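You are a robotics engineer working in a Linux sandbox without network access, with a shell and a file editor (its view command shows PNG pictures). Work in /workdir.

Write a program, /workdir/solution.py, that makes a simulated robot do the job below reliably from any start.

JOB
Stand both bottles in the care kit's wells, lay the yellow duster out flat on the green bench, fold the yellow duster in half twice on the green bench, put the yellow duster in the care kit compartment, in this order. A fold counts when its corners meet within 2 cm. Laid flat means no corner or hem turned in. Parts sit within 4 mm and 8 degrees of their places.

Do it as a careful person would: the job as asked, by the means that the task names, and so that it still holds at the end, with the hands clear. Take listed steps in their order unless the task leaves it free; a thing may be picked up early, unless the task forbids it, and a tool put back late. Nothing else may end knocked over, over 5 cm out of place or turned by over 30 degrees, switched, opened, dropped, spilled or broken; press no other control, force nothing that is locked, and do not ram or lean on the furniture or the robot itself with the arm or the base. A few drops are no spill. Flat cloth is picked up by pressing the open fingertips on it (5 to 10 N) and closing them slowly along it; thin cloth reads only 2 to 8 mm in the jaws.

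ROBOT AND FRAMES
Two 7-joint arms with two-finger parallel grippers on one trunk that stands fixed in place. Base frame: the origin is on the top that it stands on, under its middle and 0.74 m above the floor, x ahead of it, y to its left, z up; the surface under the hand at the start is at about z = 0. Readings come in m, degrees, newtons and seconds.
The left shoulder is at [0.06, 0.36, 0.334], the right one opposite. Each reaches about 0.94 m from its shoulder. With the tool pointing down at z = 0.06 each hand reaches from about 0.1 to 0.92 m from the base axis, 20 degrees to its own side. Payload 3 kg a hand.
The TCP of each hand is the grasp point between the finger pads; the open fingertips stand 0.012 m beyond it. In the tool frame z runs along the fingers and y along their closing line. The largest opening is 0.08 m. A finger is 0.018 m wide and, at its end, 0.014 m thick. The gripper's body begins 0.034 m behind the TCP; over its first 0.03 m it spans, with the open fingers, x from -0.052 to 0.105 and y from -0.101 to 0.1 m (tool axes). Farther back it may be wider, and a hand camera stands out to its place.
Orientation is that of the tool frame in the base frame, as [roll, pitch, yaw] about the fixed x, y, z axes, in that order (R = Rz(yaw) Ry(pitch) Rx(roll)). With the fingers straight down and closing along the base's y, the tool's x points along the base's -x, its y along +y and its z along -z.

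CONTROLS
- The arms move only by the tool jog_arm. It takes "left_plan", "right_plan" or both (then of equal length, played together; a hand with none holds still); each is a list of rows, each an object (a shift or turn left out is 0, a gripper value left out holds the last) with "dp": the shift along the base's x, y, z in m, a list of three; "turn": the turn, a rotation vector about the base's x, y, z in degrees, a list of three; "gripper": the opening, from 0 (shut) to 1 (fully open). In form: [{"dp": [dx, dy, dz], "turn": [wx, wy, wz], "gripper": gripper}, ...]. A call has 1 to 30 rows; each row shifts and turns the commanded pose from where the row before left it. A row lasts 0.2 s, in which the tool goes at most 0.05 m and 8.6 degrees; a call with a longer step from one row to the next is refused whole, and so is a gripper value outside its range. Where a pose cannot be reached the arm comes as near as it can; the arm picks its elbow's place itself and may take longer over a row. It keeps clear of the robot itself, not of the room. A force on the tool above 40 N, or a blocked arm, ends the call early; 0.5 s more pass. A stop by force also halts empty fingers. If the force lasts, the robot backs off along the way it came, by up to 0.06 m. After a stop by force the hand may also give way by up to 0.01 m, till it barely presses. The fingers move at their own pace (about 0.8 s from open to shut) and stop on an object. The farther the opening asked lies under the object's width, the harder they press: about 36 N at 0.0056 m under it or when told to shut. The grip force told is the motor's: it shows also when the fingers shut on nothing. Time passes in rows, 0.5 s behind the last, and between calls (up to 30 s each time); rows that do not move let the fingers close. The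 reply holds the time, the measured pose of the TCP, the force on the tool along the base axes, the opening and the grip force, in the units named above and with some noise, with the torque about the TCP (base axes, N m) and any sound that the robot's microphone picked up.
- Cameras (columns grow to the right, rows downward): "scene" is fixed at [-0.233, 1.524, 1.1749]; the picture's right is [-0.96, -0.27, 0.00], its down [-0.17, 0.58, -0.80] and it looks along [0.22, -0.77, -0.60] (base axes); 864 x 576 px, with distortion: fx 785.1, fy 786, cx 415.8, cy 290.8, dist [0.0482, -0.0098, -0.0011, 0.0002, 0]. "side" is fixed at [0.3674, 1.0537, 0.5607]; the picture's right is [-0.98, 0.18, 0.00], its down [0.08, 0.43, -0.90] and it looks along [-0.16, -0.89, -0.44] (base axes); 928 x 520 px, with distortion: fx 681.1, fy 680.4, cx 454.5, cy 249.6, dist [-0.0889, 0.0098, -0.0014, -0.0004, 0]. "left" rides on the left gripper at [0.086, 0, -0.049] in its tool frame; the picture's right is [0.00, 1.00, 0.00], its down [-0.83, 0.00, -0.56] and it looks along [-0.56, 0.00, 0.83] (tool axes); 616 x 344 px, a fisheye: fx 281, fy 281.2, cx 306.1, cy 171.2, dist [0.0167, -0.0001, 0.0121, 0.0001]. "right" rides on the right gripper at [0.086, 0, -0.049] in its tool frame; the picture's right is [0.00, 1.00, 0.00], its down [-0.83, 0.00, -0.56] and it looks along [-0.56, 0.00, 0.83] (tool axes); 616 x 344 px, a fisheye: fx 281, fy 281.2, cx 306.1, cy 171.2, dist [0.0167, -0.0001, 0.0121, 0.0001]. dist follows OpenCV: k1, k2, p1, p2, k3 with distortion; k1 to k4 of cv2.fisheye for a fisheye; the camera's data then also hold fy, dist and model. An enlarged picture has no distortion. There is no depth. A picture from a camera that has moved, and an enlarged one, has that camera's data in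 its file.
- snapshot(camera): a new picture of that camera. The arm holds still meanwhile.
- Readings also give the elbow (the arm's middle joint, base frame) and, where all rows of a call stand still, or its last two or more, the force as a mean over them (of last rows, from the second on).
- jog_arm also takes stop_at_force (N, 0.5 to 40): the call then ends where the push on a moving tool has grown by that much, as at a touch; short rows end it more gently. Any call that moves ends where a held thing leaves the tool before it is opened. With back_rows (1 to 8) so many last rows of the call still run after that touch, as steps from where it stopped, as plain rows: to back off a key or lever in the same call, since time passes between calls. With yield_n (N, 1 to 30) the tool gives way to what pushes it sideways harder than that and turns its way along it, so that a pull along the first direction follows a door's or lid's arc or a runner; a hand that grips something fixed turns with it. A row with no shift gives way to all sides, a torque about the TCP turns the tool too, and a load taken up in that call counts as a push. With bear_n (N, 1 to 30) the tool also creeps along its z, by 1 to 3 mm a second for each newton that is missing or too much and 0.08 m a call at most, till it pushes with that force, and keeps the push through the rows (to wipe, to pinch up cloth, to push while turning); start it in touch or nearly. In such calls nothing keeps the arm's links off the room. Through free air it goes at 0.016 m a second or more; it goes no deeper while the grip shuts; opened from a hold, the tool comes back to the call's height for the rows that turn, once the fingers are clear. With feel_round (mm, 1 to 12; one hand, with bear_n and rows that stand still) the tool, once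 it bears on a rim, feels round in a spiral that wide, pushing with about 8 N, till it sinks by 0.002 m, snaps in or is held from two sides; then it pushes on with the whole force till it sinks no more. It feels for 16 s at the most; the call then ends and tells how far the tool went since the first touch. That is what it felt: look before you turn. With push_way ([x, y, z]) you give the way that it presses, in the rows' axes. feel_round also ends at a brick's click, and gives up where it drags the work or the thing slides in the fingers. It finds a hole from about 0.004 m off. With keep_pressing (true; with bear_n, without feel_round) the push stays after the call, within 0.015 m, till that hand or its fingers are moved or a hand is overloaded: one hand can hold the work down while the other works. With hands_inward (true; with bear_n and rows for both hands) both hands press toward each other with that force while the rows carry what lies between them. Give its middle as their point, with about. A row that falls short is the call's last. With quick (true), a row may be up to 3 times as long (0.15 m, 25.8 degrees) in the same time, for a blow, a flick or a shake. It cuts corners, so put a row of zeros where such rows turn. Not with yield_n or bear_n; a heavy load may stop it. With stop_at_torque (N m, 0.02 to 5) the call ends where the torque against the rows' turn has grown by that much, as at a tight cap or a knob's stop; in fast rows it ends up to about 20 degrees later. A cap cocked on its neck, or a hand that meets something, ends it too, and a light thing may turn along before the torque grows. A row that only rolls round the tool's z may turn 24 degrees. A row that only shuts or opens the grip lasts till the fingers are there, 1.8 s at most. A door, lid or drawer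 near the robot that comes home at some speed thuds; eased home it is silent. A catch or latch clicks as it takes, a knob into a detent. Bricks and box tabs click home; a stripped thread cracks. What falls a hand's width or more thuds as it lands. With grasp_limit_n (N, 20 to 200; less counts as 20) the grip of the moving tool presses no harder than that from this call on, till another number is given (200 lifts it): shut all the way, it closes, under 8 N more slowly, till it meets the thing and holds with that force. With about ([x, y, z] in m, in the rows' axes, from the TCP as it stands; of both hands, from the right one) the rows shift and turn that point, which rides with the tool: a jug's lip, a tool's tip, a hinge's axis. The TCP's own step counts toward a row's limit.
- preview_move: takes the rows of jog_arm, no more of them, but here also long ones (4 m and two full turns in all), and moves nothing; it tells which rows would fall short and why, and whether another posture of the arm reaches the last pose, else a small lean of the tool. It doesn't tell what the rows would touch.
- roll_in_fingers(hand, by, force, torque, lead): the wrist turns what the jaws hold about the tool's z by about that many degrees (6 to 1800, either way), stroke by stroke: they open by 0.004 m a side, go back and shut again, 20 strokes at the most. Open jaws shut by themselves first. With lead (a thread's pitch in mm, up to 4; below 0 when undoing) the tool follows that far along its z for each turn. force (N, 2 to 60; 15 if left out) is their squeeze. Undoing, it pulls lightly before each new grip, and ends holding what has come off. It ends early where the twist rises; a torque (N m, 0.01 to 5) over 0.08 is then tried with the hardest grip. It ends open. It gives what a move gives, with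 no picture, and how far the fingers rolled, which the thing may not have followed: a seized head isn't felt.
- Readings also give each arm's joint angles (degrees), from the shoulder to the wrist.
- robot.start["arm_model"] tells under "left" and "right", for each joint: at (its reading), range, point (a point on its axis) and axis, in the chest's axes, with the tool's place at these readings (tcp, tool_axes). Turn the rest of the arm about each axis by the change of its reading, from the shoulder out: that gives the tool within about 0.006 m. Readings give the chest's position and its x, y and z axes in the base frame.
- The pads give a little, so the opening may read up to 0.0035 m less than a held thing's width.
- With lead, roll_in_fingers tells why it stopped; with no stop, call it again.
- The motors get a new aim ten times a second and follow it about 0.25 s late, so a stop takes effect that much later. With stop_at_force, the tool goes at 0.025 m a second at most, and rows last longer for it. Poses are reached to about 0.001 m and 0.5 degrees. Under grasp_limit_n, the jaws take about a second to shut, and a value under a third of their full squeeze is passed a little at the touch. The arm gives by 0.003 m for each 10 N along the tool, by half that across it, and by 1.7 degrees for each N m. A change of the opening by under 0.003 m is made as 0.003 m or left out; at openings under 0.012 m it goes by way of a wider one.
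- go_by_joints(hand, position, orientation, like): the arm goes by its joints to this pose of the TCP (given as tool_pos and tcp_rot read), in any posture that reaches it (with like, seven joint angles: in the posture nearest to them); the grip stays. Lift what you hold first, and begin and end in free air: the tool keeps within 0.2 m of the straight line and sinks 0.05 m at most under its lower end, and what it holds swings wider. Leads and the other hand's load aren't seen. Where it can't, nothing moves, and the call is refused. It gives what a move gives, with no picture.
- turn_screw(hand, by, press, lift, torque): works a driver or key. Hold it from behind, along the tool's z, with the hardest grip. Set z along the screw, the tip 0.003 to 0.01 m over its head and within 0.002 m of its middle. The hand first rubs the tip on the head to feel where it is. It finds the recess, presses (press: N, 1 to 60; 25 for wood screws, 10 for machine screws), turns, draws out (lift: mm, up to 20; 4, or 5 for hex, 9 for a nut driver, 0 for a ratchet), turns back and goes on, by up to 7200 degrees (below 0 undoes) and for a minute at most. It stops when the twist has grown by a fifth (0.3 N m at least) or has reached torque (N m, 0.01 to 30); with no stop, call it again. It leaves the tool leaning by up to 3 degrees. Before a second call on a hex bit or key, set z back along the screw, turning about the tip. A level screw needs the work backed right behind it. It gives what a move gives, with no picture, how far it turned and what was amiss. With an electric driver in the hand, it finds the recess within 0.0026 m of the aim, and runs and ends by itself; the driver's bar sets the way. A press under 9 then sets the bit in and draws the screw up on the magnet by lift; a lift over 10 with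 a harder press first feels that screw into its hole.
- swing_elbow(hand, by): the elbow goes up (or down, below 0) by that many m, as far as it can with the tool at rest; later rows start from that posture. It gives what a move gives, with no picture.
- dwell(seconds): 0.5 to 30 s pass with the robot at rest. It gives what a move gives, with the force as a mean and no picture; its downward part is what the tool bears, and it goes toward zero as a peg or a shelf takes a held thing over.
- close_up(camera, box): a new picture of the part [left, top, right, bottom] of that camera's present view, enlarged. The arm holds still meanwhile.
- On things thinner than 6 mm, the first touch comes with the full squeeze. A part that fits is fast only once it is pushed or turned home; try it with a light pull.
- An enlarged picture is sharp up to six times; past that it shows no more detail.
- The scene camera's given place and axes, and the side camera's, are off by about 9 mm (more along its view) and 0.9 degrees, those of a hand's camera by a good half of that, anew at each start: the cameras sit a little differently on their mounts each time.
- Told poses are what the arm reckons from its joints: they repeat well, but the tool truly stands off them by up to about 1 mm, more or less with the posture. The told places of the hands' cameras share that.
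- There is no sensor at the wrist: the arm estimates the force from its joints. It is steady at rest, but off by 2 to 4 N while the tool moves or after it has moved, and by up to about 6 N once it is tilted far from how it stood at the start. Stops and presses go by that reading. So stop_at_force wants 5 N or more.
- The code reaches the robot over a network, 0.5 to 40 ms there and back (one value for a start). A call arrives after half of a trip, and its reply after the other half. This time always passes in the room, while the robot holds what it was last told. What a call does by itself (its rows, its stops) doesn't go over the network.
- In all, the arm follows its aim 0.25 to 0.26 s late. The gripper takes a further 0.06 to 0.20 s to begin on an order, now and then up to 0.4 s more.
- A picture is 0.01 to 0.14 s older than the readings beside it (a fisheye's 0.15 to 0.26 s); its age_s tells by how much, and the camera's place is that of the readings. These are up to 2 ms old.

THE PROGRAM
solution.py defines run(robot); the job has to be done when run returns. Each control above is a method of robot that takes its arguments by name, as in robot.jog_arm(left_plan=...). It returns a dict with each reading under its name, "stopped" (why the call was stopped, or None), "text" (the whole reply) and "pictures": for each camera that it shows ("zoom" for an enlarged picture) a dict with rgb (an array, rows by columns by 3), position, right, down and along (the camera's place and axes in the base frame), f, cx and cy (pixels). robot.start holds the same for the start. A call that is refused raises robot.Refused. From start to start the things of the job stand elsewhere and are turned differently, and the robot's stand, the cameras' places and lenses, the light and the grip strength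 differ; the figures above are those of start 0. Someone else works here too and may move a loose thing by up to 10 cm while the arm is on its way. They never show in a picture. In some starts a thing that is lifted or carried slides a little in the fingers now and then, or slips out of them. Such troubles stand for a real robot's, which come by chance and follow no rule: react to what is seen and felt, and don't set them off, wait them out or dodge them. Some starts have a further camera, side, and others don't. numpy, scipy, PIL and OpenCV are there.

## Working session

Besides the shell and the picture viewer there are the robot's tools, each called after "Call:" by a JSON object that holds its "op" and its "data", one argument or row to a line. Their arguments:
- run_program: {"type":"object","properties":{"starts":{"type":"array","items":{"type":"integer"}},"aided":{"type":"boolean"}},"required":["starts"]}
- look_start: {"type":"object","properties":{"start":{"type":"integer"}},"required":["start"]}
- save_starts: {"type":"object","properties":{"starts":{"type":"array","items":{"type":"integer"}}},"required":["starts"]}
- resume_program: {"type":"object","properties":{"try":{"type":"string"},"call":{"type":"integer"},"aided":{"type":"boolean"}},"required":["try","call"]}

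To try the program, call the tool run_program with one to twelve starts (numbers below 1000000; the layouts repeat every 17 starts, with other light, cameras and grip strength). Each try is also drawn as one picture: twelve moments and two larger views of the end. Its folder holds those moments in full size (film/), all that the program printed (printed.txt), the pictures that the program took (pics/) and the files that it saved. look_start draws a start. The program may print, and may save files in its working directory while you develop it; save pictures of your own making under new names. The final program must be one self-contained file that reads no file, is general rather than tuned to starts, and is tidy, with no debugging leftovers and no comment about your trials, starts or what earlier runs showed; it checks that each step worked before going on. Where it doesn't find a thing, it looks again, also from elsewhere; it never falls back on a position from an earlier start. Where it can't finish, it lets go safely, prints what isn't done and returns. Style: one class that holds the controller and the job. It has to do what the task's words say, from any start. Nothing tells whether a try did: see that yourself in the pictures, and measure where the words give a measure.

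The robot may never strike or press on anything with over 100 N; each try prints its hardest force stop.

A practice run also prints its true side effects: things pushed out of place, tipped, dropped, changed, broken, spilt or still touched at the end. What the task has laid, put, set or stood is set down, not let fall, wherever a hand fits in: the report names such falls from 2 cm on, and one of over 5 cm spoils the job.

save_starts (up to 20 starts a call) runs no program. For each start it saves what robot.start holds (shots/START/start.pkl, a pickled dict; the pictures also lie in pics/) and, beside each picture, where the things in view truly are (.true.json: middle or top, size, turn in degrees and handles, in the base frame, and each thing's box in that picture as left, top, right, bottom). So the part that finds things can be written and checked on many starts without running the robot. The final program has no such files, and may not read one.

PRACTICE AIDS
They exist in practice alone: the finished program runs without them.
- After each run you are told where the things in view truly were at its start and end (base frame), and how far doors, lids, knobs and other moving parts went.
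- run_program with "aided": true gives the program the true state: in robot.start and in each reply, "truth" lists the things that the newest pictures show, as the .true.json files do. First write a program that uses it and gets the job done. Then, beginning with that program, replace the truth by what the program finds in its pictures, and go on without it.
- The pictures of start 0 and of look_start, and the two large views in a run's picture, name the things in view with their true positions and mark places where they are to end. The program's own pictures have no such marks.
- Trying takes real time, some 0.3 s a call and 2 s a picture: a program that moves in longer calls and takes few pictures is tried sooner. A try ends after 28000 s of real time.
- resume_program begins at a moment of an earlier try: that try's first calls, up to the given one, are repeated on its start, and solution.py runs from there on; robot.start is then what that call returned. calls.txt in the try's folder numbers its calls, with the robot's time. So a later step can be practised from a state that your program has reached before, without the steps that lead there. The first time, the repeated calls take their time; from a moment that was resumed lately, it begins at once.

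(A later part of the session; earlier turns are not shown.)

```bash
cd /workdir; cat src/00_head.py src/90_job.py
```

```text
"""Stows two bottles in a care kit, then spreads, folds and stows a duster.

A hand pose is the array [x, y, z, yaw, pitch, roll, opening]: the TCP in m, the turn about the
vertical (0: jaws close along y, camera toward the robot), the degrees by which the wrist leans
away from the camera (pitch) and along the closing line (roll), and the jaws' opening in m.
"""
import itertools

import cv2
import numpy as np
from scipy.optimize import least_squares
from scipy.sparse.csgraph import dijkstra
from scipy.spatial.transform import Rotation

LEFT, RIGHT = 'left', 'right'
HANDS = (LEFT, RIGHT)
OTHER = {LEFT: RIGHT, RIGHT: LEFT}
SIDE = {LEFT: 1.0, RIGHT: -1.0}
SQUARE = np.array([[1, 1], [-1, 1], [-1, -1], [1, -1]])
FULL_OPENING = 0.08
FINGERS_DOWN = Rotation.from_euler('y', 180, degrees=True)
CAMERA_MOUNT = np.array([0.086, 0.0, -0.049])
CAMERA_AXES = np.array([[0, 1, 0], [-0.827, 0, -0.562], [-0.562, 0, 0.827]])

# Balls (tool x, y, z, radius) that enclose the two fingers, the gripper, its camera and the wrist.
HAND_BALLS = np.array([
    [0, 0, -0.004, 0.014], [0, 0, -0.004, 0.014], [0, -0.07, -0.066, 0.036], [0, -0.025, -0.066, 0.036],
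    [0, 0.025, -0.066, 0.036], [0, 0.07, -0.066, 0.036], [0.088, 0, -0.052, 0.022],
    [0.05, 0, -0.08, 0.025], [-0.035, 0, -0.07, 0.028], [0, -0.04, -0.13, 0.052],
    [0, 0.04, -0.13, 0.052], [0, 0, -0.19, 0.058], [0, 0, -0.255, 0.05]])
UPPER_ARM, FOREARM, WRIST_OFFSET, HAND_LENGTH = 0.327, 0.393, 0.088, 0.2104
FOREARM_KINK, SPAN_RANGE = 0.215, (0.245, 0.68)
LINK_RADII = (0.08, 0.085, 0.075, 0.07, 0.075, 0.085, 0.085)
JOINT_LIMITS = ((-160, -95, -60, 10, -130, 5, -204), (160, 95, 60, 171, 130, 175, 115))
ELBOW = len(HAND_BALLS) + 5
# The (pitch, roll) from which a hand's lean is picked, when one hand works and when two do.
LEANS = {1: np.array(list(itertools.product(range(-40, 61, 10), range(-30, 31, 15))), float),
         2: np.array(list(itertools.product((-30, -20, -10, 0, 10, 20, 32, 45), (-18, 0, 18))), float)}
MAST_BALLS = np.array([[0, 0, z, 0.06] for z in np.arange(0.03, 0.9, 0.08)])
BASE_BALLS = np.array([[0, 0, -0.28, 0.085], [0, 0, -0.2, 0.075], [0, 0, -0.11, 0.085], [0, 0, 0, 0.11]])

MAP_ORIGIN, MAP_SHAPE, MAP_CELL = np.array([-0.1, -0.8]), (450, 800), 0.002
CLUTTER_HEIGHT, HANDLE_HEIGHT = 0.12, 0.063
TRAVEL_HEIGHT, SWING_DISTANCE, SMOOTH, STEADY, WORST_COST = 0.1, 0.15, 0.03, 100.0, 14.0

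# The kit's own frame has its origin in the kit's middle and x toward the wells.
KIT_HALF, KIT_TOP, KIT_FLOOR = np.array([0.135, 0.105]), 0.03, 0.005
COMPARTMENT_MIDDLE, COMPARTMENT_HALF = np.array([-0.0315, 0.0]), np.array([0.098, 0.1])
CAP_RADIUS, CAP_HEIGHT, SHOULDER_HEIGHT = 0.01, 0.018, 0.012
BOTTLES = {
    'yellow oil bottle': dict(radius=0.015, height=0.098, label=(0.029, 0.0635), well=(0.1, -0.048), white=False),
    'white polish bottle': dict(radius=0.02, height=0.113, label=(0.0425, 0.0765), well=(0.1, 0.047), white=True)}

DUSTER, LAYER, TWILL, FINGER_HALF = 0.315, 0.0023, 0.0095, 0.009
PINCH, WIDE_PINCH, HEM_INSET, BEAK, ASTRIDE, SWEEP = 0.044, 0.074, 0.012, 0.028, 0.124, 0.048
# Stops of the hands with a hanging duster: how far short of their goal, and how high the fingertips are.
LANDING = ((0.18, 0.33), (0.283, 0.28), (0.213, 0.25), (0.143, 0.2), (0.088, 0.145), (0.053, 0.095), (0.023, 0.055),
           (-0.014, 0.024), (0, 0.005))
# What the jaws read with a pleat of so many layers between them.
ANY_LAYERS, ONE_LAYER = (0.0009, 1.0), (0.0009, 0.0034)


class Trouble(Exception):
    """A step could not be done."""

    # ------------------------------------------------------------------ the job

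    def stow_duster(self):
        """Lays the duster flat, folds it twice and puts it away; begins anew where a step has come out badly."""
        for _ in range(10):
            try:
                self.check_kit()
                crease = self.fold_once(self.lay_flat())
                strip = self.see_duster()
                if self.is_folded_once(strip, crease):
                    closed = self.fold_again(strip, crease)
                    if self.put_away(self.see_duster(), closed):
                        return
            except Trouble as trouble:
                print('beginning anew:', trouble)
                log('RES trouble', trouble)
                self.drop_cloth()
        raise Trouble('the duster is not folded and put away')
```

```bash
cd /workdir; cat src/50_duster.py src/60_cloth.py
```

```text
    # ------------------------------------------------------------------ seeing the duster

    def see_duster(self):
        """The duster's outline as seen from above; looks again, also from elsewhere, if it isn't seen whole."""
        targets = [self.duster_place, self.duster_place, (0.38, 0.3), (0.38, -0.1), self.kit[:2], (0.3, 0.1)]
        for attempt in range(8):
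            target = np.array(targets[attempt % len(targets)])
            hand = LEFT if target[1] > -0.08 else RIGHT
            view = self.look_at(hand, raised(target, 0.0), 0.46 + 0.03 * min(attempt, 2), 0, 310 + 16 * min(attempt, 2))
            mask = self.cloth_mask(view, 0.001)
            if not mask.any():
                continue
            outline = max(cv2.findContours(mask, cv2.RETR_EXTERNAL, cv2.CHAIN_APPROX_NONE)[0], key=len)
            outline = MAP_ORIGIN + 0.001 * outline[:, 0, ::-1]
            self.duster_place = middle = (outline.min(axis=0) + outline.max(axis=0)) / 2
            beyond = outline + 0.006 * (outline - middle) / np.linalg.norm(outline - middle, axis=1, keepdims=True)
            if sampled(view, view['smooth'], raised(beyond, 0.0))[:, 3].min() > 0.5:
                self.map_bench([view])
                return self.described(view, outline)
            targets.insert(attempt + 1, middle)
        raise Trouble('the duster is not to be seen')

    def described(self, view, outline):
        """The duster's measures, from its outline and from the shading within it.

        Its frame is the least rectangle around it; its quad follows the edges near each corner of that.
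        """
        area = cv2.contourArea(outline.astype(np.float32), True)
        outline = outline if area > 0 else outline[::-1]
        outline = np.mean([np.roll(outline, shift, axis=0) for shift in (-1, 0, 1)], axis=0)
        length = np.cumsum(np.linalg.norm(outline - np.roll(outline, 1, axis=0), axis=1))
        steps = np.arange(0, length[-1], 0.002)
        outline = np.column_stack([np.interp(steps, length, column, period=length[-1]) for column in outline.T])
        colours = view['smooth'][..., :3]
        shading = np.linalg.norm(blurred(colours, 0.5) - blurred(colours, 2.5), axis=2)
        view['shading'] = (shading / np.linalg.norm(colours, axis=2).clip(0.05)).astype(np.float32)
        frame = cv2.boxPoints(cv2.minAreaRect(outline.astype(np.float32))).astype(float)
        frame = frame if cv2.contourArea(frame.astype(np.float32), True) > 0 else frame[::-1]
        size = np.sort(np.linalg.norm(frame[:2] - frame[1:3], axis=1))
        quad = np.zeros((4, 2))
        for index, point in enumerate(frame):
            sides = unit(frame[[index - 1, index - 3]] - point)
            local = (outline - point) @ sides.T
            bands = [local[(np.abs(local[:, 1 - axis] - 0.035) < 0.02) & (local[:, axis] < 0.04), axis] for axis in (0, 1)]
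            quad[index] = point + np.array([np.median(band) if len(band) else 0.04 for band in bands]) @ sides
        edges = np.roll(quad, -1, axis=0) - quad
        depth = np.min([(outline - start) @ across(unit(edge)) for start, edge in zip(quad, edges)], axis=0)
        u, v = np.meshgrid(*[np.linspace(0.025, 0.975, 200)] * 2, indexing='ij')
        points = np.dstack([(1 - u) * (1 - v), u * (1 - v), u * v, (1 - u) * v]) @ quad
        light = sampled(view, np.log(colours[..., :2].mean(axis=2) + 0.02), raised(points, 0.002))
        return dict(view=view, outline=outline, area=abs(area) / DUSTER ** 2, fill=abs(area) / size.prod(), frame=frame,
                    size=size, middle=frame.mean(axis=0), quad=quad, sides=np.linalg.norm(edges, axis=1),
                    missing=np.linalg.norm(outline[:, None] - quad, axis=2).min(axis=0), waviness=np.abs(depth).max(),
                    relief=np.abs(blurred(light, 1.5) - blurred(light, 9)).max(), corners=self.corners_of(view, outline))

    @staticmethod
    def corners_of(view, outline):
        """The convex corners of an outline, which runs anticlockwise with points 2 mm apart.

        A corner's merit, and that of its hems, is the log odds of its being the duster's own rather than a fold:
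        a fold is rounded, and so is shaded differently from the cloth beside it.
        """
        count = len(outline)
        before, after = (np.roll(outline, shift, axis=0) - outline for shift in (8, -8))
        angles = (np.degrees(np.arctan2(*before.T[::-1]) - np.arctan2(*after.T[::-1]))) % 360
        inward = unit(np.roll(outline, -3, axis=0) - np.roll(outline, 3, axis=0))[:, None, ::-1] * [-1, 1]
        bands = sampled(view, np.log(view['smooth'][..., :2].clip(0.02)).mean(axis=2),
                        raised(outline[:, None] + inward * np.array([[2, 3, 4, 12, 15, 18]]).T / 1000, 0.002))
        rounding = np.abs(bands[:, :3].mean(axis=1) - bands[:, 3:].mean(axis=1))
        corners = []
        for index in np.flatnonzero((angles < 135) & (angles <= np.min(
                [np.roll(angles, shift) for shift in range(-7, 8)], axis=0))):
            lines, runs, shades = [], [], []
            for way in (1, -1):
                points = outline[(index + way * np.arange(3, count // 2)) % count]
                run = 8
                while run < min(len(points), 160):
                    off = (points[:run] - points[0]) @ across(unit(points[run] - points[0]))
                    bend = unit(points[run] - points[run - 5]) @ unit(points[run - 5] - points[max(run - 25, 0)])
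                    if np.abs(off).max() > 0.002 + 0.00008 * run or bend < 0.8:
                        break
                    run += 1
                near = points[:int(np.clip(run - 3, 6, 25))]
                direction = np.linalg.svd(near - near.mean(axis=0))[2][0]
                lines.append((near.mean(axis=0), direction * np.sign(direction @ (near[-1] - near[0]))))
                runs.append(points[max(run - 3, 0)])
                shades.append([rounding[(index + way * np.arange(6, end)) % count].mean() for end in (22, run)])
            (first, along), (second, back) = lines
            angle = (bearing(back) - bearing(along)) % 360
            point = outline[index]
            if 30 < angle < 150:
                point = first + along * ((second - first) @ across(back)) / (along @ across(back))
            blunt = np.linalg.norm(outline - point, axis=1).min()
            near, whole = np.transpose(shades)
            corners.append(dict(tip=outline[index], point=point if blunt < 0.012 else outline[index],
                                merit=-0.9 * np.log(near.sum() + 0.003) - 0.04 * abs(angle - 90) - 1.5,
                                hems=-0.55 * np.log(whole + 0.003) - 200 * blunt - 0.7, sides=(along, back), ends=runs,
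                                runs=np.linalg.norm(np.array(runs) - point, axis=1)))
        return corners

    @staticmethod
    def shading_at(duster, points):
        return sampled(duster['view'], duster['view']['shading'], raised(points, 0.002))

    @staticmethod
    def curling_corners(duster):
        """The two corners on the diagonal that crosses the twill's ribs, which are the ones that curl."""
        count, cell, view = 320, 0.0005, duster['view']
        weave = top_view(view, np.log(view['rgb'][..., :2].mean(axis=2) + 4), duster['middle'] - count * cell / 2,
                         (count, count), cell, 0.002)
        power = np.abs(np.fft.fft2((weave - blurred(weave, 8)) * np.outer(*[np.hanning(count)] * 2))) ** 2
        waves = grid(*[np.fft.fftfreq(count, cell)] * 2)
        ribs = np.abs(np.linalg.norm(waves, axis=1) * TWILL - 1) < 0.2
        return max((duster['quad'][first::2] for first in (0, 1)), key=lambda pair: power.ravel()[
            ribs & (np.abs(unit(waves) @ unit(pair[1] - pair[0])) > 0.98)].max())

    # ------------------------------------------------------------------ handling the duster

    def off_kit(self, points):
        """How far points on the bench are from the kit."""
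        return np.linalg.norm(np.maximum(np.abs(turned(points - self.kit[:2], -self.kit[2])) - KIT_HALF, 0), axis=-1)

    def ground_room(self, points):
        """How far points on the bench are from anything that stands on it."""
        cells = np.clip(np.rint((points - MAP_ORIGIN) / MAP_CELL).astype(int), 0, np.array(MAP_SHAPE) - 1)
        return np.minimum(self.room[cells[..., 0], cells[..., 1]], self.off_kit(points))

    def place_for(self, size, wish):
        """The middle of a free patch of bench of this size (along x and y), as little beside the wished one as can be."""
        middles = grid([wish[0]], np.arange(-0.1, 0.3, 0.01))
        patch = grid(*(np.linspace(-length / 2, length / 2, 12) for length in size))
        room = self.ground_room(middles[:, None] + patch).min(axis=1)
        return middles[np.argmin(np.linalg.norm(middles - wish, axis=1) + 5 * np.maximum(0.06 - room, 0))]

    def touch_height(self, pose):
        """The TCP's height when the fingertips touch the bare bench, or the kit's floor."""
        inside = np.all(np.abs(turned(pose[:2] - self.kit[:2], -self.kit[2])) < KIT_HALF)
        return 0.012 * np.cos(np.radians(pose[4])) + 0.007 * abs(np.sin(np.radians(pose[4]))) + KIT_FLOOR * inside

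    def above(self, poses, height):
        """These poses with the fingertips at a height over the ground."""
        return {hand: changed(pose, z=self.touch_height(pose) + height) for hand, pose in poses.items()}

    def holds_cloth(self, hand):
        return self.aim[hand][6] < 0.01 and self.state[hand + '_opening'] > 0.0008

    def press(self, poses, clear, depth):
        """Lowers each hand from a clear height till it meets the cloth, and presses it in by depth."""
        self.move(self.above(poses, clear))
        near, floor = self.above(poses, min(clear, 0.008)), self.above(poses, min(0.0003, 0.0028 - depth))
        for hand in poses:
            self.move({hand: near[hand], 'step': 0.005}, {hand: floor[hand], 'step': 0.002}, stop_at_force=7)
        log('touch', {h: round(self.measured(h)[2] - self.touch_height(poses[h]), 4) for h in poses})
        pressed = {hand: changed(pose, z=max(self.measured(hand)[2] - depth, pose[2])) for hand, pose in floor.items()}
        self.move(pressed)
        return pressed

    def work_jaws(self, poses, inward, openings):
        """Takes pressed jaws through openings; the finger on the inward side, if there is one, stays in place.

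        Without one the hands still creep a little, so that the robot doesn't wait for the jaws at each opening.
        """
        slides = {hand: 0.05 * heading(pose[3] + 90) if inward is None else inward / 2 for hand, pose in poses.items()}
        self.move(*({hand: changed(pose, pose[:2] + slides[hand] * (pose[6] - opening), opening=opening)
                     for hand, pose in poses.items() for opening in [openings[hand][stage]]}
                    for stage in range(len(next(iter(openings.values()))))), {'rows': 4})

    def pinch(self, poses, clear, inward=None, readings=None, depth=0.0025):
        """Presses the open fingertips on the cloth and closes them. Returns whether all hands then hold cloth.

        A hand whose jaws read outside their range of readings wipes its pleat out and tries a wider or narrower one.
        """
        hands, readings = list(poses), dict(zip(poses, readings or [ANY_LAYERS] * 2))
        for attempt in range(3):
            pressed = self.press(poses, clear, depth)
            self.pinch_width.update({hand: pose[6] for hand, pose in poses.items()})
            openings = {hand: [*np.linspace(pose[6], 0.013, 5), 0.0] for hand, pose in poses.items()}
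            self.work_jaws(pressed, inward, {hand: stages[1:] for hand, stages in openings.items()})
            for _ in range(3):
                self.move({hand: changed(self.aim[hand], z=self.aim[hand][2] + 0.002, opening=0.0) for hand in poses
                           if self.state['stopped'] or (self.state[hand + '_finger_force'] < 12
                                                        and self.state[hand + '_opening'] > 0.004)}, {'rows': 3})
            log('RES pinch', attempt, {h: (self.state[h + '_opening'], self.state[h + '_finger_force'], poses[h][[0, 1, 3, 4, 6]]) for h in poses})
            lack = {hand: np.sign(np.clip(reading, *readings[hand]) - reading)
                    for hand in poses for reading in [self.state[hand + '_opening']]}
            poses = {hand: changed(pose, opening=min(pose[6] + 0.007 * lack[hand], FULL_OPENING))
                     for hand, pose in poses.items() if lack[hand]}
            if attempt == 2 or not poses:
                break
            self.work_jaws({hand: pressed[hand] for hand in poses}, inward, {hand: openings[hand][-2::-1] for hand in poses})
            self.move(self.above({hand: self.aim[hand] for hand in poses}, clear))
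        return all(map(self.holds_cloth, hands))

    def drop_cloth(self):
        """Lowers whatever cloth is held to the bench, opens the jaws and lifts the hands."""
        hands = [hand for hand in HANDS if self.aim[hand][6] == 0 or self.aim[hand][2] < 0.08]
        if hands:
            low, high = self.leaned({hand: [changed(self.aim[hand], z=z) for z in (0.024, TRAVEL_HEIGHT)] for hand in hands})
            self.move({hand: low[hand] for hand in hands if self.holds_cloth(hand) and self.aim[hand][2] > 0.04})
            opened = {hand: changed(self.aim[hand], opening=max(self.aim[hand][6], 0.04)) for hand in hands}
            self.move(opened, {'rows': 2}, {hand: changed(high[hand], opening=opened[hand][6]) for hand in hands})

    @staticmethod
    def carry_tracks(poses, turn, path, apart):
        """Tracks that lift the cloth at these poses, turn it, and take the middle of the hands along a path."""
        centre = np.mean([pose[:2] for pose in poses], axis=0)
        top = path[0][2]
        stops = [(centre + (path[0][:2] - centre) * share, z, share, None)
                 for share, z in ((0, 0.014), (0, 0.1), (0.33, 0.7 * top), (0.66, top), (1, top))]
        stops += [(point[:2], point[2], 1, apart) for point in path[1:]]
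        return [np.array([changed(pose, z=z, yaw=pose[3] + turn * share, xy=xy + turned(
            pose[:2] - centre if width is None else unit(pose[:2] - centre) * width / 2, turn * share))
            for xy, z, share, width in stops]) for pose in poses]

    @staticmethod
    def path_to(end, forward, stops):
        """The TCP's points at stops, each a distance short of the end and a height of the fingertips."""
        return [raised(end - forward * short, 0.012 + height) for short, height in stops]

    @staticmethod
    def glide(length, travel):
        """Stops on which cloth that hangs this long touches the bench on the move, and trails behind."""
        return [(travel, length + 0.05), (travel, length + 0.015), (travel - 0.09, length - 0.03), (0.33 * travel, 0.45 * length)]

    def stretched(self, legs, widest):
        """Draws the hands apart till the cloth is taut. Returns the legs with the hands that far apart."""
        line = self.aim[LEFT][:2] - self.aim[RIGHT][:2]
        wider = unit(line) * np.clip((widest - np.linalg.norm(line)) / 2, 0.003, 0.06)
        self.move({hand: changed(self.aim[hand], xy=self.aim[hand][:2] + SIDE[hand] * wider) for hand in HANDS},
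                  step=0.003, stop_at_force=6)
        apart = np.linalg.norm(self.aim[LEFT][:2] - self.aim[RIGHT][:2]) - 0.004
        log('RES stretch', round(np.linalg.norm(line), 3), round(apart, 3), self.state['left_wrist_force'], self.state['right_wrist_force'])
        return self.leaned({hand: [changed(leg[hand], xy=(leg[LEFT][:2] + leg[RIGHT][:2] + SIDE[hand] * apart * unit(line)) / 2)
                                   for leg in legs] for hand in HANDS}, SMOOTH)

    # ------------------------------------------------------------------ laying the duster flat

    @staticmethod
    def tip_spot(duster, tip):
        """A pinch across a tip of the outline: its pose, by how much its yaw may differ, and what the jaws may read."""
        outline = duster['outline']
        inward = unit(outline[np.linalg.norm(outline - tip, axis=1) < 0.05].mean(axis=0) - tip)
        return pose_of(tip + 0.018 * inward, 0.014, bearing(inward), opening=0.05), 35, ANY_LAYERS

    @staticmethod
    def corner_spot(point, along, inward, readings=ANY_LAYERS):
        """A pinch in a corner, for carrying the hem that runs along from it."""
        return pose_of(point + (HEM_INSET + PINCH / 2) * inward + (FINGER_HALF + 0.001) * along, 0.014,
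                       bearing(inward) - 90, opening=PINCH), 0, readings

    def hang_out(self, spot):
        """Lifts the duster by one spot and trails it out along y, which brings a corner to its far end.

        Returns where the spot has come to lie, or None.
        """
        pose, play, _ = spot
        middle = self.place_for((0.16, 0.44), (0.4, 0.12))
        ends = [middle + 0.2 * forward for forward in np.array([[0, -1], [0, 1]])]
        paths = [self.path_to(end, unit(end - middle), self.glide(0.4, 0.5) + [(0.03, 0.05), (0, 0.012)]) for end in ends]
        ways = [(20 * np.maximum(0.1 - self.off_kit(path[0][:2]), 0), self.carry_tracks([pose], 0, path, None), [play])
                for path in paths]
        index, legs = self.approach(self.plans_for(ways), WORST_COST)
        if not legs:
            return None
        if self.pinch(legs[0], 0.03) and self.move(*shut(legs[1:])):
            self.duster_place = middle
        self.drop_cloth()
        return ends[index]

    def spread(self, spots, inward):
        """Lifts the duster by two spots, stretches it between the hands and trails it out along x.

        For a hem, inward is the direction from it into the cloth. Returns whether it was tried.
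        """
        poses, plays, readings = zip(*spots)
        line = poses[0][:2] - poses[1][:2]
        if inward is None:
            widest, ahead, stops = 0.39, 0.09, self.glide(0.2, 0.27) + [(0.02, 0.03), (0, 0.012)]
        else:
            widest, ahead, stops = 0.285, 0.05 - HEM_INSET, LANDING
        apart = np.clip(widest, np.linalg.norm(line), np.linalg.norm(line) + 0.05)
        ways, courses = [], []
        for angle, side, shift in itertools.product((0, 25, -25, 180, 155, 205), (90, -90), (0.035, 0, -0.035, -0.07)):
            turn, forward = wrapped(angle + side - bearing(line)), heading(angle)
            trails = inward is None or turned(inward, turn) @ forward < 0
            if trails and abs(turn) < 120 and abs(shift - 0.03 * forward[0]) < 0.07:
                middle = self.place_for((0.24, apart + 0.02), (0.39 + 0.01 * forward[0] + shift, 0.02))
                path = self.path_to(middle + ahead * forward, forward, stops)
                ways.append((abs(turn) / 90 + 30 * abs(shift) + 6 * abs(forward[1]),
                             self.carry_tracks(poses, turn, path, apart), plays))
                courses.append((middle, forward))
        index, legs = self.approach(self.plans_for(ways), WORST_COST)
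        if not legs:
            return False
        if self.pinch(legs[0], 0.012, readings=readings) and self.move(*shut(legs[1:5])):
            self.duster_place, self.laid = courses[index]
            legs = self.stretched(shut(legs[4:]), widest + 0.03)
            if inward is None:
                self.move(*legs[1:-1], {'rows': 1}, {**self.above(legs[-1], stops[-1][1]), 'step': 0.008}, step=0.035)
            elif self.move(legs[0]) and self.land(legs[1:]):
                self.work_jaws(self.press(legs[-1], 0.005, 0.002), -self.laid,
                               {hand: np.linspace(0, self.pinch_width[hand] + 0.002, 4)[1:] for hand in HANDS})
        self.drop_cloth()
        return True

    def land(self, legs):
        """Lays the hanging duster down briskly, so that its hem flies back and doesn't turn under."""
        return (self.move({**legs[0], 'step': 0.04}, {'rows': 1}, *legs[1:-1], step=0.1, quick=True)
                and self.move({**self.above(legs[-1], 0.005), 'step': 0.008}))

    def tug(self, duster, second):
        """Presses the fingertips on the most pleated hem, or on the one opposite, and draws it outward.

        Returns whether it was tried.
        """
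        hems = [np.roll(duster['quad'], -index, axis=0) for index in range(4)]
        depths = np.array([np.linalg.norm(hem[2:].mean(axis=0) - hem[:2].mean(axis=0)) for hem in hems])
        shares = grid(np.linspace(0.05, 0.95, 30), np.linspace(0.04, 0.4, 90))
        pleats = [np.mean(self.shading_at(duster, hem[0] + shares @ (hem[[1, 3]] - hem[0])) ** 2) for hem in hems]
        index = (np.argmax(pleats * np.exp(-depths / 0.006)) + 2 * second) % 4
        along = unit(hems[index][1] - hems[index][0])
        outward, way = -across(along), max(depths.max(), DUSTER - 0.01) - depths[index] + 0.035
        tracks = [np.array([pose_of(corner + 0.04 * side * along + (gone - 0.008) * outward, 0.014, bearing(outward), opening=0.05)
                            for gone in (0, way)]) for corner, side in zip(hems[index], (1, -1))]
        legs = self.approach(self.plans_for([(0, tracks, [0, 0])], STEADY), 3 * WORST_COST)[1]
        if not legs:
            return False
        self.tugged = duster['area']
        pressed = self.press(legs[0], 0.01, 0.0012)
        self.move({hand: changed(pose, z=pressed[hand][2]) for hand, pose in legs[1].items()}, {'rows': 1}, step=0.015)
        self.drop_cloth()
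        return True

    def hem_options(self, duster):
        """(merit, two spots, direction into the cloth) of the hems by which the duster can be lifted.

        A merit is the log odds of having the duster's own hem and corners there, rather than folds.
        """
        options, outline, spread_out = [], duster['outline'], duster['area'] > 0.65
        layers = ANY_LAYERS if spread_out else ONE_LAYER

        def merit_of(corner, side):
            patch = corner['point'] + grid(*[np.arange(0.007, 0.06, 0.001)] * 2) @ np.array(corner['sides'])
            return corner['merit'] + corner['hems'][side] - spread_out * np.percentile(self.shading_at(duster, patch), 97) / 0.03

        def whole(along):
            return np.clip((np.ptp(duster['quad'] @ along) - np.ptp(duster['quad'] @ across(along))) / 0.02, -0.8, 0.8)

        for corner, side in itertools.product(duster['corners'], (0, 1)):
            along = unit(corner['ends'][side] - corner['point'])
            inward = across(along) * (1, -1)[side]
            offsets = outline - corner['point']
            reach = np.where(np.abs(offsets @ inward) < 0.025 + 0.12 * offsets @ along, offsets @ along, 0)
            end, length = outline[np.argmax(reach)], reach.max()
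            if corner['runs'][side] < 0.07 or not 0.22 < length < 0.335:
                continue
            spot, merit = self.corner_spot(corner['point'], along, corner['sides'][1 - side], layers), merit_of(corner, side)
            mate = min(duster['corners'], key=lambda other: np.linalg.norm(other['point'] - end))
            if np.linalg.norm(mate['point'] - end) < 0.03 and merit_of(mate, 1 - side) > -0.5 and length > 0.27:
                options.append((1.5 + (merit + merit_of(mate, 1 - side)) / 2 + spread_out * whole(along),
                                [spot, self.corner_spot(mate['point'], -along, mate['sides'][side], layers)], inward))
            elif not spread_out or merit > 0:
                options.append((merit - 9 * abs(length - 0.29) - spread_out, [spot, self.tip_spot(duster, end)], inward))
        if spread_out:
            options += [(1.5 - duster['missing'][[index, index - 1]].sum() / 0.02, *self.frame_hem(duster, index))
                        for index in range(4)]
        return options

    def frame_hem(self, duster, index):
        """The two spots of the hem that ends at this corner of a spread duster, and the direction into the cloth."""
        frame, outline = duster['frame'][[index - 1, index]], duster['outline']
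        along = unit(frame[1] - frame[0])
        nearest = [outline[np.argmin(np.linalg.norm(outline - point, axis=1))] for point in frame]
        return [self.corner_spot(point, way * along, across(along)) for point, way in zip(nearest, (1, -1))], across(along)

    def turn_out(self, anchor, forward):
        """Flips a hem or corner that lies turned back: one fingertip holds the cloth, the other pushes forward."""
        openings = np.linspace(0.008, FULL_OPENING, 10)
        track = np.array([pose_of(anchor + forward * opening / 2, 0.018, bearing(forward) - 90, opening=opening)
                          for opening in openings[[0, -1]]])
        legs = self.approach(self.plans_for([(0, [track], [0])], STEADY), 2 * WORST_COST)[1]
        if legs:
            (hand, pose), = self.press(legs[0], 0.018, 0.002).items()
            self.move(*({hand: tipped(changed(pose, pose[:2] + forward * (opening - openings[0]) / 2, opening=opening), forward,
                                      -np.degrees(0.0008 / (opening + 0.014)))} for opening in openings), {'rows': 2})
            self.move({hand: changed(self.aim[hand], z=TRAVEL_HEIGHT)})

    @staticmethod
    def is_flat(duster, leeway):
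        """Whether the duster is a full, smooth square with straight hems and four sharp corners."""
        log('flat?', leeway, duster['sides'], duster['waviness'], duster['missing'], duster['relief'])
        return (DUSTER - duster['sides'].min() < min(0.007 * leeway, 0.011) and duster['waviness'] < 0.0052 * leeway
                and duster['missing'].max() < min(0.0072 * leeway, 0.009) and duster['relief'] < 0.11 * leeway ** 2)

    def touch_up(self, duster, tried):
        """Mends a nearly flat duster by a means that isn't yet in the list of those tried. Returns whether there was one.

        A turned corner is wiped out, and a pleat is tugged out.
        """
        if duster['area'] < 0.62 or duster['fill'] < 0.84:
            return False
        for index in np.argsort(-duster['missing']):
            corner, outward = duster['quad'][index], unit(duster['quad'][index] - duster['middle'])
            way = tuple(np.sign(turned(outward, 20)))
            if 0.0072 <= duster['missing'][index] < 0.035 and way not in tried:
                tried.append(way)
                self.turn_out(corner - (2 * duster['missing'][index] + 0.03) * outward, outward)
                return True
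        while duster['missing'].max() < 0.011 and tried.count('tug') < 2:
            tried.append('tug')
            if self.tug(duster, tried.count('tug') == 2 and duster['area'] < self.tugged + 0.018):
                return True
        return False

    def lay_flat(self):
        """Lifts the duster and trails it out, by ever better spots, till it lies flat.

        Hung by any spot it shows a corner, hung by that the opposite one, and spread by both a hem.
        """
        best, stalled, hangs, tried, held, leeway = 0.0, 0, 0, [], np.array([0.4, -0.5]), 1.0
        for _ in range(80):
            duster = self.see_duster()
            if self.is_flat(duster, leeway):
                return duster
            leeway = min(leeway + 0.04 * (duster['area'] > 0.94), 1.5)
            if self.touch_up(duster, tried):
                continue
            tried = []
            best, stalled = (duster['area'], 0) if duster['area'] > min(best + 0.045, 0.73) else (best, stalled + 1)
            outline = duster['outline'][::2]
            apart = np.linalg.norm(outline[:, None] - outline, axis=2)
            tips = [self.tip_spot(duster, outline[index]) for index in np.unravel_index(np.argmax(apart), apart.shape)]
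            options = [option for option in self.hem_options(duster) if option[0] > stalled - 0.3 or duster['area'] > 0.73]
            options = sorted(options, key=lambda option: self.chance.normal(-option[0], 0.25))[:4]
            if hangs and apart.max() > 0.365 - 0.02 * hangs:
                options.append((0, tips, None))
            log('  merits', stalled, [round(o[0], 1) for o in options], np.round([c['merit'] for c in duster['corners']], 1))
            if stalled < 4 and any(self.spread(*option[1:]) for option in options):
                hangs = 0
                continue
            corners = sorted(duster['corners'], key=lambda corner: -corner['merit'])
            spots = [self.tip_spot(duster, corner['tip']) for corner in corners
                     if corner['merit'] > 0.8 and min(corner['runs']) > 0.03]
            spots = (spots + sorted(tips, key=lambda spot: -np.linalg.norm(spot[0][:2] - held))) * (hangs < 4)
            ends = map(self.hang_out, spots + [self.tip_spot(duster, point) for point in self.chance.choice(outline, 6)])
            held = next((end for end in ends if end is not None), held)
            best, hangs = 0.0, hangs % 4 + 1
        raise Trouble('the duster does not lie flat')
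```

```bash
cd /workdir; cat src/70_fold.py src/80_stow.py src/40_bottles.py
```

```text
    # ------------------------------------------------------------------ folding the duster

    @staticmethod
    def fold_stops(length, ground):
        """Stops on which two halves that hang this long are trailed down briskly, so that their hems don't turn under."""
        travel = 1.25 * length + 0.05
        return [(short, height + ground) for short, height in (
            (travel, length + 0.045), (travel, length + 0.016), (travel - 0.07, length - 0.02),
            (travel - 0.13, length - 0.07), (0.057, 0.03), (0.025, 0.012), (0, 0.004))]

    def trail_down(self, legs, forward, release):
        """Lays the hanging halves down, and lets go by (ahead, rise, opening) steps that sweep the crease over."""
        if (self.move({**legs[0], 'step': 0.02}, {'rows': 3}, *legs[1:-1], step=0.1, quick=True)
                and self.move(legs[-1], {'rows': 1}, step=0.02)):
            opened = [{hand: changed(pose, pose[:2] + forward * ahead, pose[2] + rise, opening=opening)
                       for hand, pose in legs[-1].items()} for ahead, rise, opening in release]
            self.move(*opened[:-1], {'rows': 2}, {**opened[-1], 'step': 0.01})
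            self.move({hand: changed(pose, z=TRAVEL_HEIGHT) for hand, pose in opened[-1].items()})

    @staticmethod
    def astride(middle, forward, z, pitch, tip=0.0, opening=0.0):
        """Both hands at the long edges of a strip that runs forward, their wrists leaning apart and tipped forward."""
        return {hand: tipped(pose_of(middle + SIDE[hand] * ASTRIDE / 2 * across(forward), z, bearing(forward) - 90 * SIDE[hand],
                                     pitch, opening=opening), forward, tip) for hand in HANDS}

    def lack_at(self, leg, shifts):
        """By how much the arms lack room with a leg shifted by each of these steps."""
        tracks = {hand: changed(np.tile(pose, (len(shifts), 1)), pose[:2] + shifts) for hand, pose in leg.items()}
        return np.maximum(0.012 - self.pair_margins(tracks), 0)

    def strip_place(self):
        """Where the duster, folded once and lying along x, leaves the arms room for the second fold."""
        middles = grid(np.arange(0.34, 0.44, 0.01), np.arange(-0.02, 0.22, 0.01))
        patch = grid(*[np.linspace(-1, 1, 9)] * 2) * [DUSTER / 2, DUSTER / 4]
        lack = (self.lack_at(self.astride(np.zeros(2), heading(0), 0.014, -18, opening=WIDE_PINCH), middles)
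                + np.maximum(0.06 - self.ground_room(middles[:, None] + patch).min(axis=1), 0))
        return middles[np.argmin(np.linalg.norm(middles - (0.41, 0.03), axis=1) + 10 * lack)]

    def fold_once(self, duster):
        """Lifts the duster along its middle, so that its halves hang side by side, and trails them down as one.

        The corner that curls is kept away from the bench in both folds where that can be.
        Returns the direction from the open edge to the crease.
        """
        middle, stops = self.strip_place(), self.fold_stops((duster['size'].mean() - PINCH) / 2, 2 * LAYER)
        ways, courses, curling = [], [], self.curling_corners(duster) - duster['middle']
        for turns, angle in itertools.product(range(4), (90, 270)):
            corners, forward = np.roll(duster['quad'], turns, axis=0), heading(angle)
            ends = np.array([corners[:2].mean(axis=0), corners[2:].mean(axis=0)])
            ahead = -across(unit(ends[1] - ends[0]))
            turn, points = wrapped(angle - bearing(ahead)), ends + 0.018 * unit(ends[::-1] - ends) - 0.002 * ahead
            beneath = curling[np.argmax(curling @ ahead)]
            if abs(turn) < 135:
                path = self.path_to(middle + forward * (DUSTER / 4 - PINCH / 2), forward, stops)
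                near_kit = np.maximum(0.04 - self.off_kit(path[0][:2] + np.outer(np.linspace(-0.5, 0.5, 9), [DUSTER, 0])), 0)
                poses = [pose_of(point, 0.014, bearing(ahead) - 90, opening=PINCH) for point in points]
                cost = abs(turn) / 60 + 100 * near_kit.max() + 4 * (beneath @ self.laid < 0) + 12 * (turned(beneath, turn)[0] < 0)
                ways.append((cost, self.carry_tracks(poses, turn, path, np.linalg.norm(points[0] - points[1])), [0, 0]))
                courses.append(forward)
        index, legs = self.approach(self.plans_for(ways), 3 * WORST_COST)
        if not legs:
            raise Trouble('the flat duster is out of reach')
        log('RES fold1', middle, courses[index], 'curling', curling + duster['middle'], 'laid', self.laid, ways[index][0])
        if self.pinch(legs[0], 0.016) and self.move(*shut(legs[1:3]), step=0.012) and self.move(*shut(legs[3:5]), step=0.025):
            self.duster_place = middle
            legs = self.stretched(shut(legs[5:]), np.linalg.norm(self.aim[LEFT][:2] - self.aim[RIGHT][:2]) + 0.02)
            self.trail_down(legs, courses[index], ((0.008, 0, 0.02), (0.018, 0, 0.04), (0.028, 0, 0.056), (0.04, 0.003, 0.056)))
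        self.drop_cloth()
        return courses[index]

    def plan_landing(self, middle, stops):
        """The direction, and the legs, on which both hands have most room to trail the twice folded duster down."""
        ends, plans = grid(np.arange(0.38, 0.54, 0.01), np.arange(-0.1, 0.29, 0.02)), []
        patch = grid(np.linspace(-stops[0][0] - 0.02, SWEEP, 8), np.linspace(-0.27, 0.27, 5) * DUSTER)
        for angle in range(-30, 31, 10):
            forward = heading(angle)
            points = self.path_to(np.zeros(2), forward, [*stops, (-SWEEP, stops[-1][1])])
            lacks = [self.lack_at(self.astride(point[:2], forward, point[2], -12, 12), ends) for point in points[1:]]
            crowded = np.maximum(0.03 - self.ground_room(ends[:, None] + turned(patch, angle)).min(axis=1), 0)
            costs = 100 * (sum(lacks) + 4 * (lacks[-1] + crowded)) + 2 * np.linalg.norm(ends - middle, axis=1) + abs(angle) / 100
            plans.append((costs.min(), forward, ends[np.argmin(costs)]))
        cost, forward, end = min(plans, key=lambda plan: plan[0])
        log('RES landing', round(cost, 1), forward, end)
        return forward, [self.astride(point[:2], forward, point[2], -12, 12) for point in self.path_to(end, forward, stops)]

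    def fold_again(self, strip, crease):
        """Lifts the strip across its middle, and trails both halves down away from the robot.

        Returns the direction from the four corners to the corner where the creases meet.
        """
        by_y = strip['quad'][np.argsort(-strip['quad'][:, 1])]
        edges = np.array([by_y[:2].mean(axis=0), by_y[2:].mean(axis=0)])
        ahead = -across(unit(edges[0] - edges[1]))
        middle = edges.mean(axis=0) + 0.005 * (crease - ahead)
        poses = self.astride(middle, ahead, 0.014, -18, opening=WIDE_PINCH)
        forward, legs = self.plan_landing(middle, self.fold_stops((strip['size'][1] - WIDE_PINCH) / 2, 4 * LAYER))
        self.note(poses, 0)
        if not self.feasible([poses, *legs], 0.015):
            raise Trouble('there is no room for the second fold')
        low, high = ({hand: changed(pose, z=z, opening=0.0) for hand, pose in poses.items()} for z in (0.11, legs[0][LEFT][2]))
        if (self.travel(self.above(poses, 0.05)) and self.pinch(poses, 0.016, depth=0.003)
                and self.move({**low, 'step': 0.012}, high, legs[0], step=0.02)):
            self.duster_place = (legs[-1][LEFT][:2] + legs[-1][RIGHT][:2]) / 2 - 0.04 * forward
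            self.trail_down(legs[1:], forward, ((0.006, 0, 0.024), (SWEEP, 0.002, 0.024)))
        self.drop_cloth()
        return unit(forward + np.sign(crease[1]) * across(forward))

    # ------------------------------------------------------------------ putting the duster away

    def slide_way(self, packet, goal, turn):
        """The cost and the (x, y, turn) stops of a way on which the folded duster slides clear of everything."""
        start, rim = packet['middle'], packet['frame'] - packet['middle']
        rim = np.concatenate([rim, rim / 3, (rim + np.roll(rim, 1, axis=0)) / 2])
        vias = grid(*(mean + np.arange(-5, 6) * 0.04 for mean in (start + goal) / 2), [0, turn / 2, turn])
        share = np.linspace(0, 1, 7)[:, None, None]
        first, last = np.append(start, 0), np.append(goal, turn)
        stops = np.concatenate([first + (vias - first) * share[:-1], vias + (last - vias) * share])
        angles = np.radians(stops[..., 2, None, None])
        points = stops[..., None, :2] + np.cos(angles) * rim + np.sin(angles) * rim[:, ::-1] * [-1, 1]
        room = self.ground_room(points).min(axis=-1)
        lack = np.maximum(0.015 - room, 0) + 0.1 * (room <= 0)
        costs = 100 * lack.sum(axis=0) + 2 * np.linalg.norm(np.diff(stops[..., :2], axis=0), axis=-1).sum(axis=0)
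        return costs.min(), stops[::2, np.argmin(costs)]

    def stroke_plans(self, stops):
        """Yields the plans on which one hand slides the folded duster through as many of the stops as it can."""
        for count in range(len(stops), 1, -1):
            track = np.array([pose_of(stop[:2], 0.02, stop[2], opening=0.06) for stop in stops[:count]])
            ways = [(0, [changed(track, yaw=track[:, 3] + angle)], [0]) for angle in range(0, 180, 20)]
            yield from (plan for plan in itertools.islice(self.plans_for(ways, 0.1), 2) if self.feasible(plan[2]))

    def slide(self, stops):
        """Presses open fingertips on the folded duster's middle and slides it through (x, y, turn) stops.

        Returns through how many degrees it was turned.
        """
        done = 0
        while done < len(stops) - 1:
            legs = self.approach(self.stroke_plans(stops[done:]), np.inf, len(stops))[1]
            if not legs:
                break
            (hand, pressed), = self.press(legs[0], 0.025, 0.0008).items()
            self.move(*(self.above(leg, pressed[2] - self.touch_height(pressed)) for leg in legs[1:]), step=0.02)
            self.duster_place = self.aim[hand][:2]
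            self.move({hand: changed(self.aim[hand], z=TRAVEL_HEIGHT)})
            done += len(legs) - 1
        return stops[done, 2]

    def entry(self, angle):
        """For the folded duster coming from this side of the kit: where its middle waits, where the drag ends,
        and by how much it brushes a bottle on the way."""
        middle, outward = COMPARTMENT_MIDDLE - [0.012 * abs(np.sin(np.radians(angle))), 0], heading(angle)
        diamond = turned(SQUARE * DUSTER / 4, angle + 45)
        diamond = np.concatenate([diamond + (np.roll(diamond, 1, axis=0) - diamond) * share for share in (0, 0.25, 0.5, 0.75)])
        back = next(back for back in np.arange(0.15, 0.4, 0.005)
                    if (np.abs(middle + back * outward + diamond) - KIT_HALF).max(axis=1).min() > 0.032)
        ahead = min(0.085, *((COMPARTMENT_HALF - 0.025) / np.maximum(np.abs(outward), 0.01)))
        passing = min(abs((bottle['well'] - middle) @ across(outward)) - bottle['radius'] for bottle in BOTTLES.values())
        brush = max(0.115 - passing, 0) * (outward[0] > 0)
        return self.on_kit(middle + back * outward), self.on_kit(middle - ahead * outward), brush

    @staticmethod
    def drag_ways(tip, forward, end, cost=0.0):
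        """Ways on which the jaws take the folded duster's closed corner and draw it over the kit's rim."""
        start = tip - BEAK * forward
        stops = ((start, 0.014, 0), (start + 0.015 * forward, 0.055, 0), (0.72 * start + 0.28 * end, 0.07, 0.5),
                 (0.5 * start + 0.5 * end, 0.07, 1), (end - 0.06 * forward, 0.065, 1), (end, 0.034, 1))
        return [(cost + abs(twist) / 15, [np.array([
            pose_of(xy, z, bearing(forward) + twist * share, opening=0.078 if z < 0.02 else 0.03) for xy, z, share in stops])], [0])
            for twist in (0, -35, 35)]

    def plan_entry(self, packet, closed):
        """The stops of the slide and the end of the drag that get the duster into the kit."""
        ways, courses = [], []
        for angle, farther in itertools.product(range(60, 301, 15), (0.0, 0.08)):
            forward, (waiting, end, brush) = -heading(angle + self.kit[2]), self.entry(angle)
            waiting = waiting - farther * forward
            cost, stops = self.slide_way(packet, waiting, wrapped(bearing(forward) - bearing(closed)))
            if cost < 5:
                cost += abs(wrapped(angle - 45, 90)) / 45 + 10 * farther + 150 * brush
                ways += self.drag_ways(waiting + DUSTER / 8 ** 0.5 * forward, forward, end, cost)
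                courses += [(stops, end, angle, farther)] * 3
        for cost, index, legs in self.plans_for(ways, 0.02):
            if self.feasible(legs):
                log('RES entry', round(cost, 1), courses[index][1:], index % 3, list(legs[0]))
                return courses[index][:2]
        raise Trouble('there is no room to draw the duster into the care kit')

    def draw_in(self, tip, closed, end):
        """Takes the folded duster by its closed corner and draws it into the compartment. Returns whether it was tried."""
        plans = self.plans_for(self.drag_ways(tip, closed, end), 0.02)
        legs = self.approach((plan for plan in plans if self.feasible(plan[2], 0.005)), np.inf, 6)[1]
        if legs and self.pinch(legs[0], 0.012, depth=0.0):
            if self.move({**shut(legs)[1], 'step': 0.012}, *shut(legs[2:]), step=0.018):
                self.duster_place = self.on_kit(COMPARTMENT_MIDDLE)
        self.drop_cloth()
        return bool(legs)

    def overhang_of(self, packet):
        """How far the folded duster's middle, and its outline, lie beyond the compartment's walls."""
        return [(np.abs(turned(points - self.on_kit(COMPARTMENT_MIDDLE), -self.kit[2])) - COMPARTMENT_HALF).max()
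                for points in (packet['middle'], packet['outline'])]

    def put_away(self, packet, closed):
        """Slides the folded duster next to the kit, its closed corner first, and draws it into the compartment.

        Returns whether it lies there still folded.
        """
        entry, kit, allowed = None, self.kit, 0.002
        for _ in range(9):
            tip = max(packet['frame'], key=lambda corner: corner @ closed)
            closed = unit(tip - packet['middle'])
            middle, outline = self.overhang_of(packet)
            log('RES overhang', round(middle, 3), round(outline, 3))
            if not self.is_folded_twice(packet, closed, middle < -0.03):
                return False
            if outline < allowed:
                return True
            if middle < -0.03:
                allowed += 0.008
                turn = wrapped(self.kit[2] - bearing(packet['frame'][1] - packet['frame'][0]), 90)
                closed = turned(closed, self.slide(np.linspace([*packet['middle'], 0], [*self.on_kit(COMPARTMENT_MIDDLE), turn], 3)))
            else:
                self.check_kit()
                waits = (entry and np.linalg.norm(self.kit[:2] - kit[:2]) < 0.008 and closed @ unit(entry[1] - tip) > 0.93
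                         and np.linalg.norm(packet['middle'] - entry[0][-1, :2]) < 0.03)
                if not (waits and self.draw_in(tip, closed, entry[1])):
                    entry, kit = self.plan_entry(packet, closed), self.kit
                    closed = turned(closed, self.slide(entry[0]))
            packet = self.see_duster()
            if self.off_kit(packet['middle']) < 0.05:
                self.follow_kit([packet['view']])
        return False

    # ------------------------------------------------------------------ bottles

    def plan_bottle(self, name):
        """The hand, and its poses at the bottle's cap and in the well, for carrying it upright."""
        bottle, (place, floor) = BOTTLES[name], self.bottles[name]
        well, grip = self.on_kit(bottle['well']), bottle['height'] - 0.004
        others, self.bottles = self.bottles, {key: spot for key, spot in self.bottles.items() if key != name}
        yaws, plans = np.arange(-180.0, 181.0, 10.0), []
        for hand, pitch in itertools.product(HANDS, range(-40, 65, 10)):
            picks = np.array([pose_of(place, floor + grip, yaw, pitch, opening=0.06) for yaw in yaws])
            drops = np.array([pose_of(well, KIT_FLOOR + grip, yaw, pitch, opening=0.04) for yaw in yaws])
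            lacks = [np.maximum(0.011 - np.min([self.margins(hand, stage) for stage in (
                poses, changed(poses, z=poses[0, 2] + 0.04), drawn_back(poses, 0.05))], axis=0), 0)
                for poses in (picks, drops)]
            cost = (300 * np.add.outer(*lacks) + np.abs(np.subtract.outer(yaws, yaws)) / 150
                    + np.abs(yaws - self.aim[hand][3])[:, None] / 200 + abs(pitch) / (40 if pitch > 0 else 25)
                    + (1.5 if hand == LEFT else 0))
            pick, drop = np.unravel_index(np.argmin(cost), cost.shape)
            plans.append((cost.min(), hand, picks[pick], drops[drop]))
        self.bottles = others
        return min(plans, key=lambda plan: plan[0])[1:]

    def take_bottle(self, name):
        """Grips the bottle by its cap. Returns the hand and its poses here and in the well, or None."""
        hand, pick, drop = self.plan_bottle(name)
        if not self.travel({hand: changed(drawn_back(pick, 0.05), opening=FULL_OPENING)}):
            return None
        place, floor = self.bottles.pop(name)
        seen = self.find_bottle([self.picture(hand, pick[:3] - [0, 0, 0.03], 260)], name, place, floor)
        if seen is None:
            return None
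        if np.linalg.norm(seen - place) > 0.015:
            self.bottles[name] = (seen, floor)
            return None
        pick = changed(pick, xy=seen)
        if self.move({hand: drawn_back(pick, 0.035)}, {hand: pick, 'step': 0.02}, {'rows': 1}):
            self.move({hand: changed(pick, opening=0.03)}, {hand: changed(pick, opening=0.0)}, {'rows': 1})
        if self.holds_cap(hand):
            return hand, pick, drop
        self.let_go(hand, 0.06)
        return None

    def holds_cap(self, hand):
        return abs(self.state[hand + '_opening'] - 2 * CAP_RADIUS) < 0.005 and self.aim[hand][6] == 0

    def let_go(self, hand, opening):
        """Opens the jaws where they are and draws the hand back."""
        self.load.pop(hand, None)
        pose = changed(self.aim[hand], opening=opening)
        self.move({hand: pose}, {hand: drawn_back(pose, 0.05), 'step': 0.025}, {'rows': 1})

    def set_in_well(self, hand, name, drop):
        """Carries the held bottle low to its well and eases it in. Returns whether it went in."""
        bottle, seated = BOTTLES[name], drop[2]
        self.load[hand] = np.array([[0, 0, -depth, bottle['radius']]
                                    for depth in (0.03, 0.055, bottle['height'] - bottle['radius'] - 0.006)])
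        over = changed(drop, z=seated + KIT_TOP - KIT_FLOOR + 0.008, opening=0.0)
        for _ in range(4):
            aside = changed(over, xy=over[:2] + (0.035 + 0.0004 * max(over[4], 0)) * heading(over[3]))
            if not self.carry(hand, aside if self.margins(hand, aside)[0] > 0 else over):
                return False
            self.follow_kit([self.picture(hand, raised(over[:2], KIT_TOP), 320)])
            log('RES kit', self.kit)
            expected, over = over, changed(over, xy=self.on_kit(bottle['well']))
            if np.linalg.norm(over - expected) < 0.008:
                break
            turns = np.arange(-90.0, 91, 10)
            poses = changed(np.tile(over, (len(turns), 1)), yaw=over[3] + turns)
            lack = np.maximum(0.011 - np.minimum(self.margins(hand, poses), self.margins(hand, changed(poses, z=seated))), 0)
            over = poses[np.argmin(300 * lack + np.abs(turns) / 150)]
        self.move({hand: over}, {'rows': 1})
        self.move({hand: changed(over, z=seated - 0.002)}, step=0.005, stop_at_force=6)
        log('RES first', name, self.aim[hand][2] - seated, over)
        for width in (4, 12):
            if self.aim[hand][2] > seated + 0.012 and self.holds_cap(hand):
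                self.move({hand: self.aim[hand], 'rows': 2}, bear_n=10, feel_round=width, push_way=[0, 0, -1])
                log('RES felt', name, self.aim[hand][2] - seated, self.aim[hand][:2] - over[:2])
        return self.aim[hand][2] < seated + 0.012

    def set_back(self, hand, pick):
        """Stands the held bottle where it was taken from."""
        self.carry(hand, changed(pick, z=self.aim[hand][2] + 0.01, opening=0.0))
        self.move({hand: changed(self.aim[hand], z=pick[2] - 0.003)}, step=0.005, stop_at_force=6)

    def look_for_bottle(self, name, near):
        """Looks for a bottle from above where it last was, then from elsewhere."""
        views = []
        for target, yaw in ((near, None), (near, 60), (self.kit[:2], 0), ((0.42, -0.15), 0)):
            views.append(self.look_at(RIGHT, raised(target, 0.05), 0.33, yaw, 360))
            place = self.find_bottle(views[-2:], name, near if len(views) < 3 else None)
            if place is not None:
                self.bottles[name] = (place, 0.0)
                return
        raise Trouble('the ' + name + ' is not to be seen standing')

    def stow_bottle(self, name):
        """Stands a bottle in its well, and sees that it stands there."""
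        bottle, last = BOTTLES[name], np.array([0.45, -0.3])
        for _ in range(6):
            if name not in self.bottles:
                self.look_for_bottle(name, last)
            last = self.bottles[name][0]
            held = self.take_bottle(name)
            if not held:
                continue
            hand, pick, drop = held
            if not self.set_in_well(hand, name, drop) and self.holds_cap(hand):
                self.set_back(hand, pick)
            last = self.aim[hand][:2]
            self.let_go(hand, 0.04)
            well = self.on_kit(bottle['well'])
            if np.linalg.norm(last - well) < 0.02:
                view = self.picture(hand, raised(well, 0.07), 260)
                place = self.find_bottle([view], name, well, KIT_FLOOR)
                log('RES check', name, None if place is None else place - well)
                if place is not None and np.linalg.norm(place - well) < 0.007:
                    self.bottles[name] = (well, KIT_FLOOR)
                    return
        raise Trouble('the ' + name + ' is not in its well')
```

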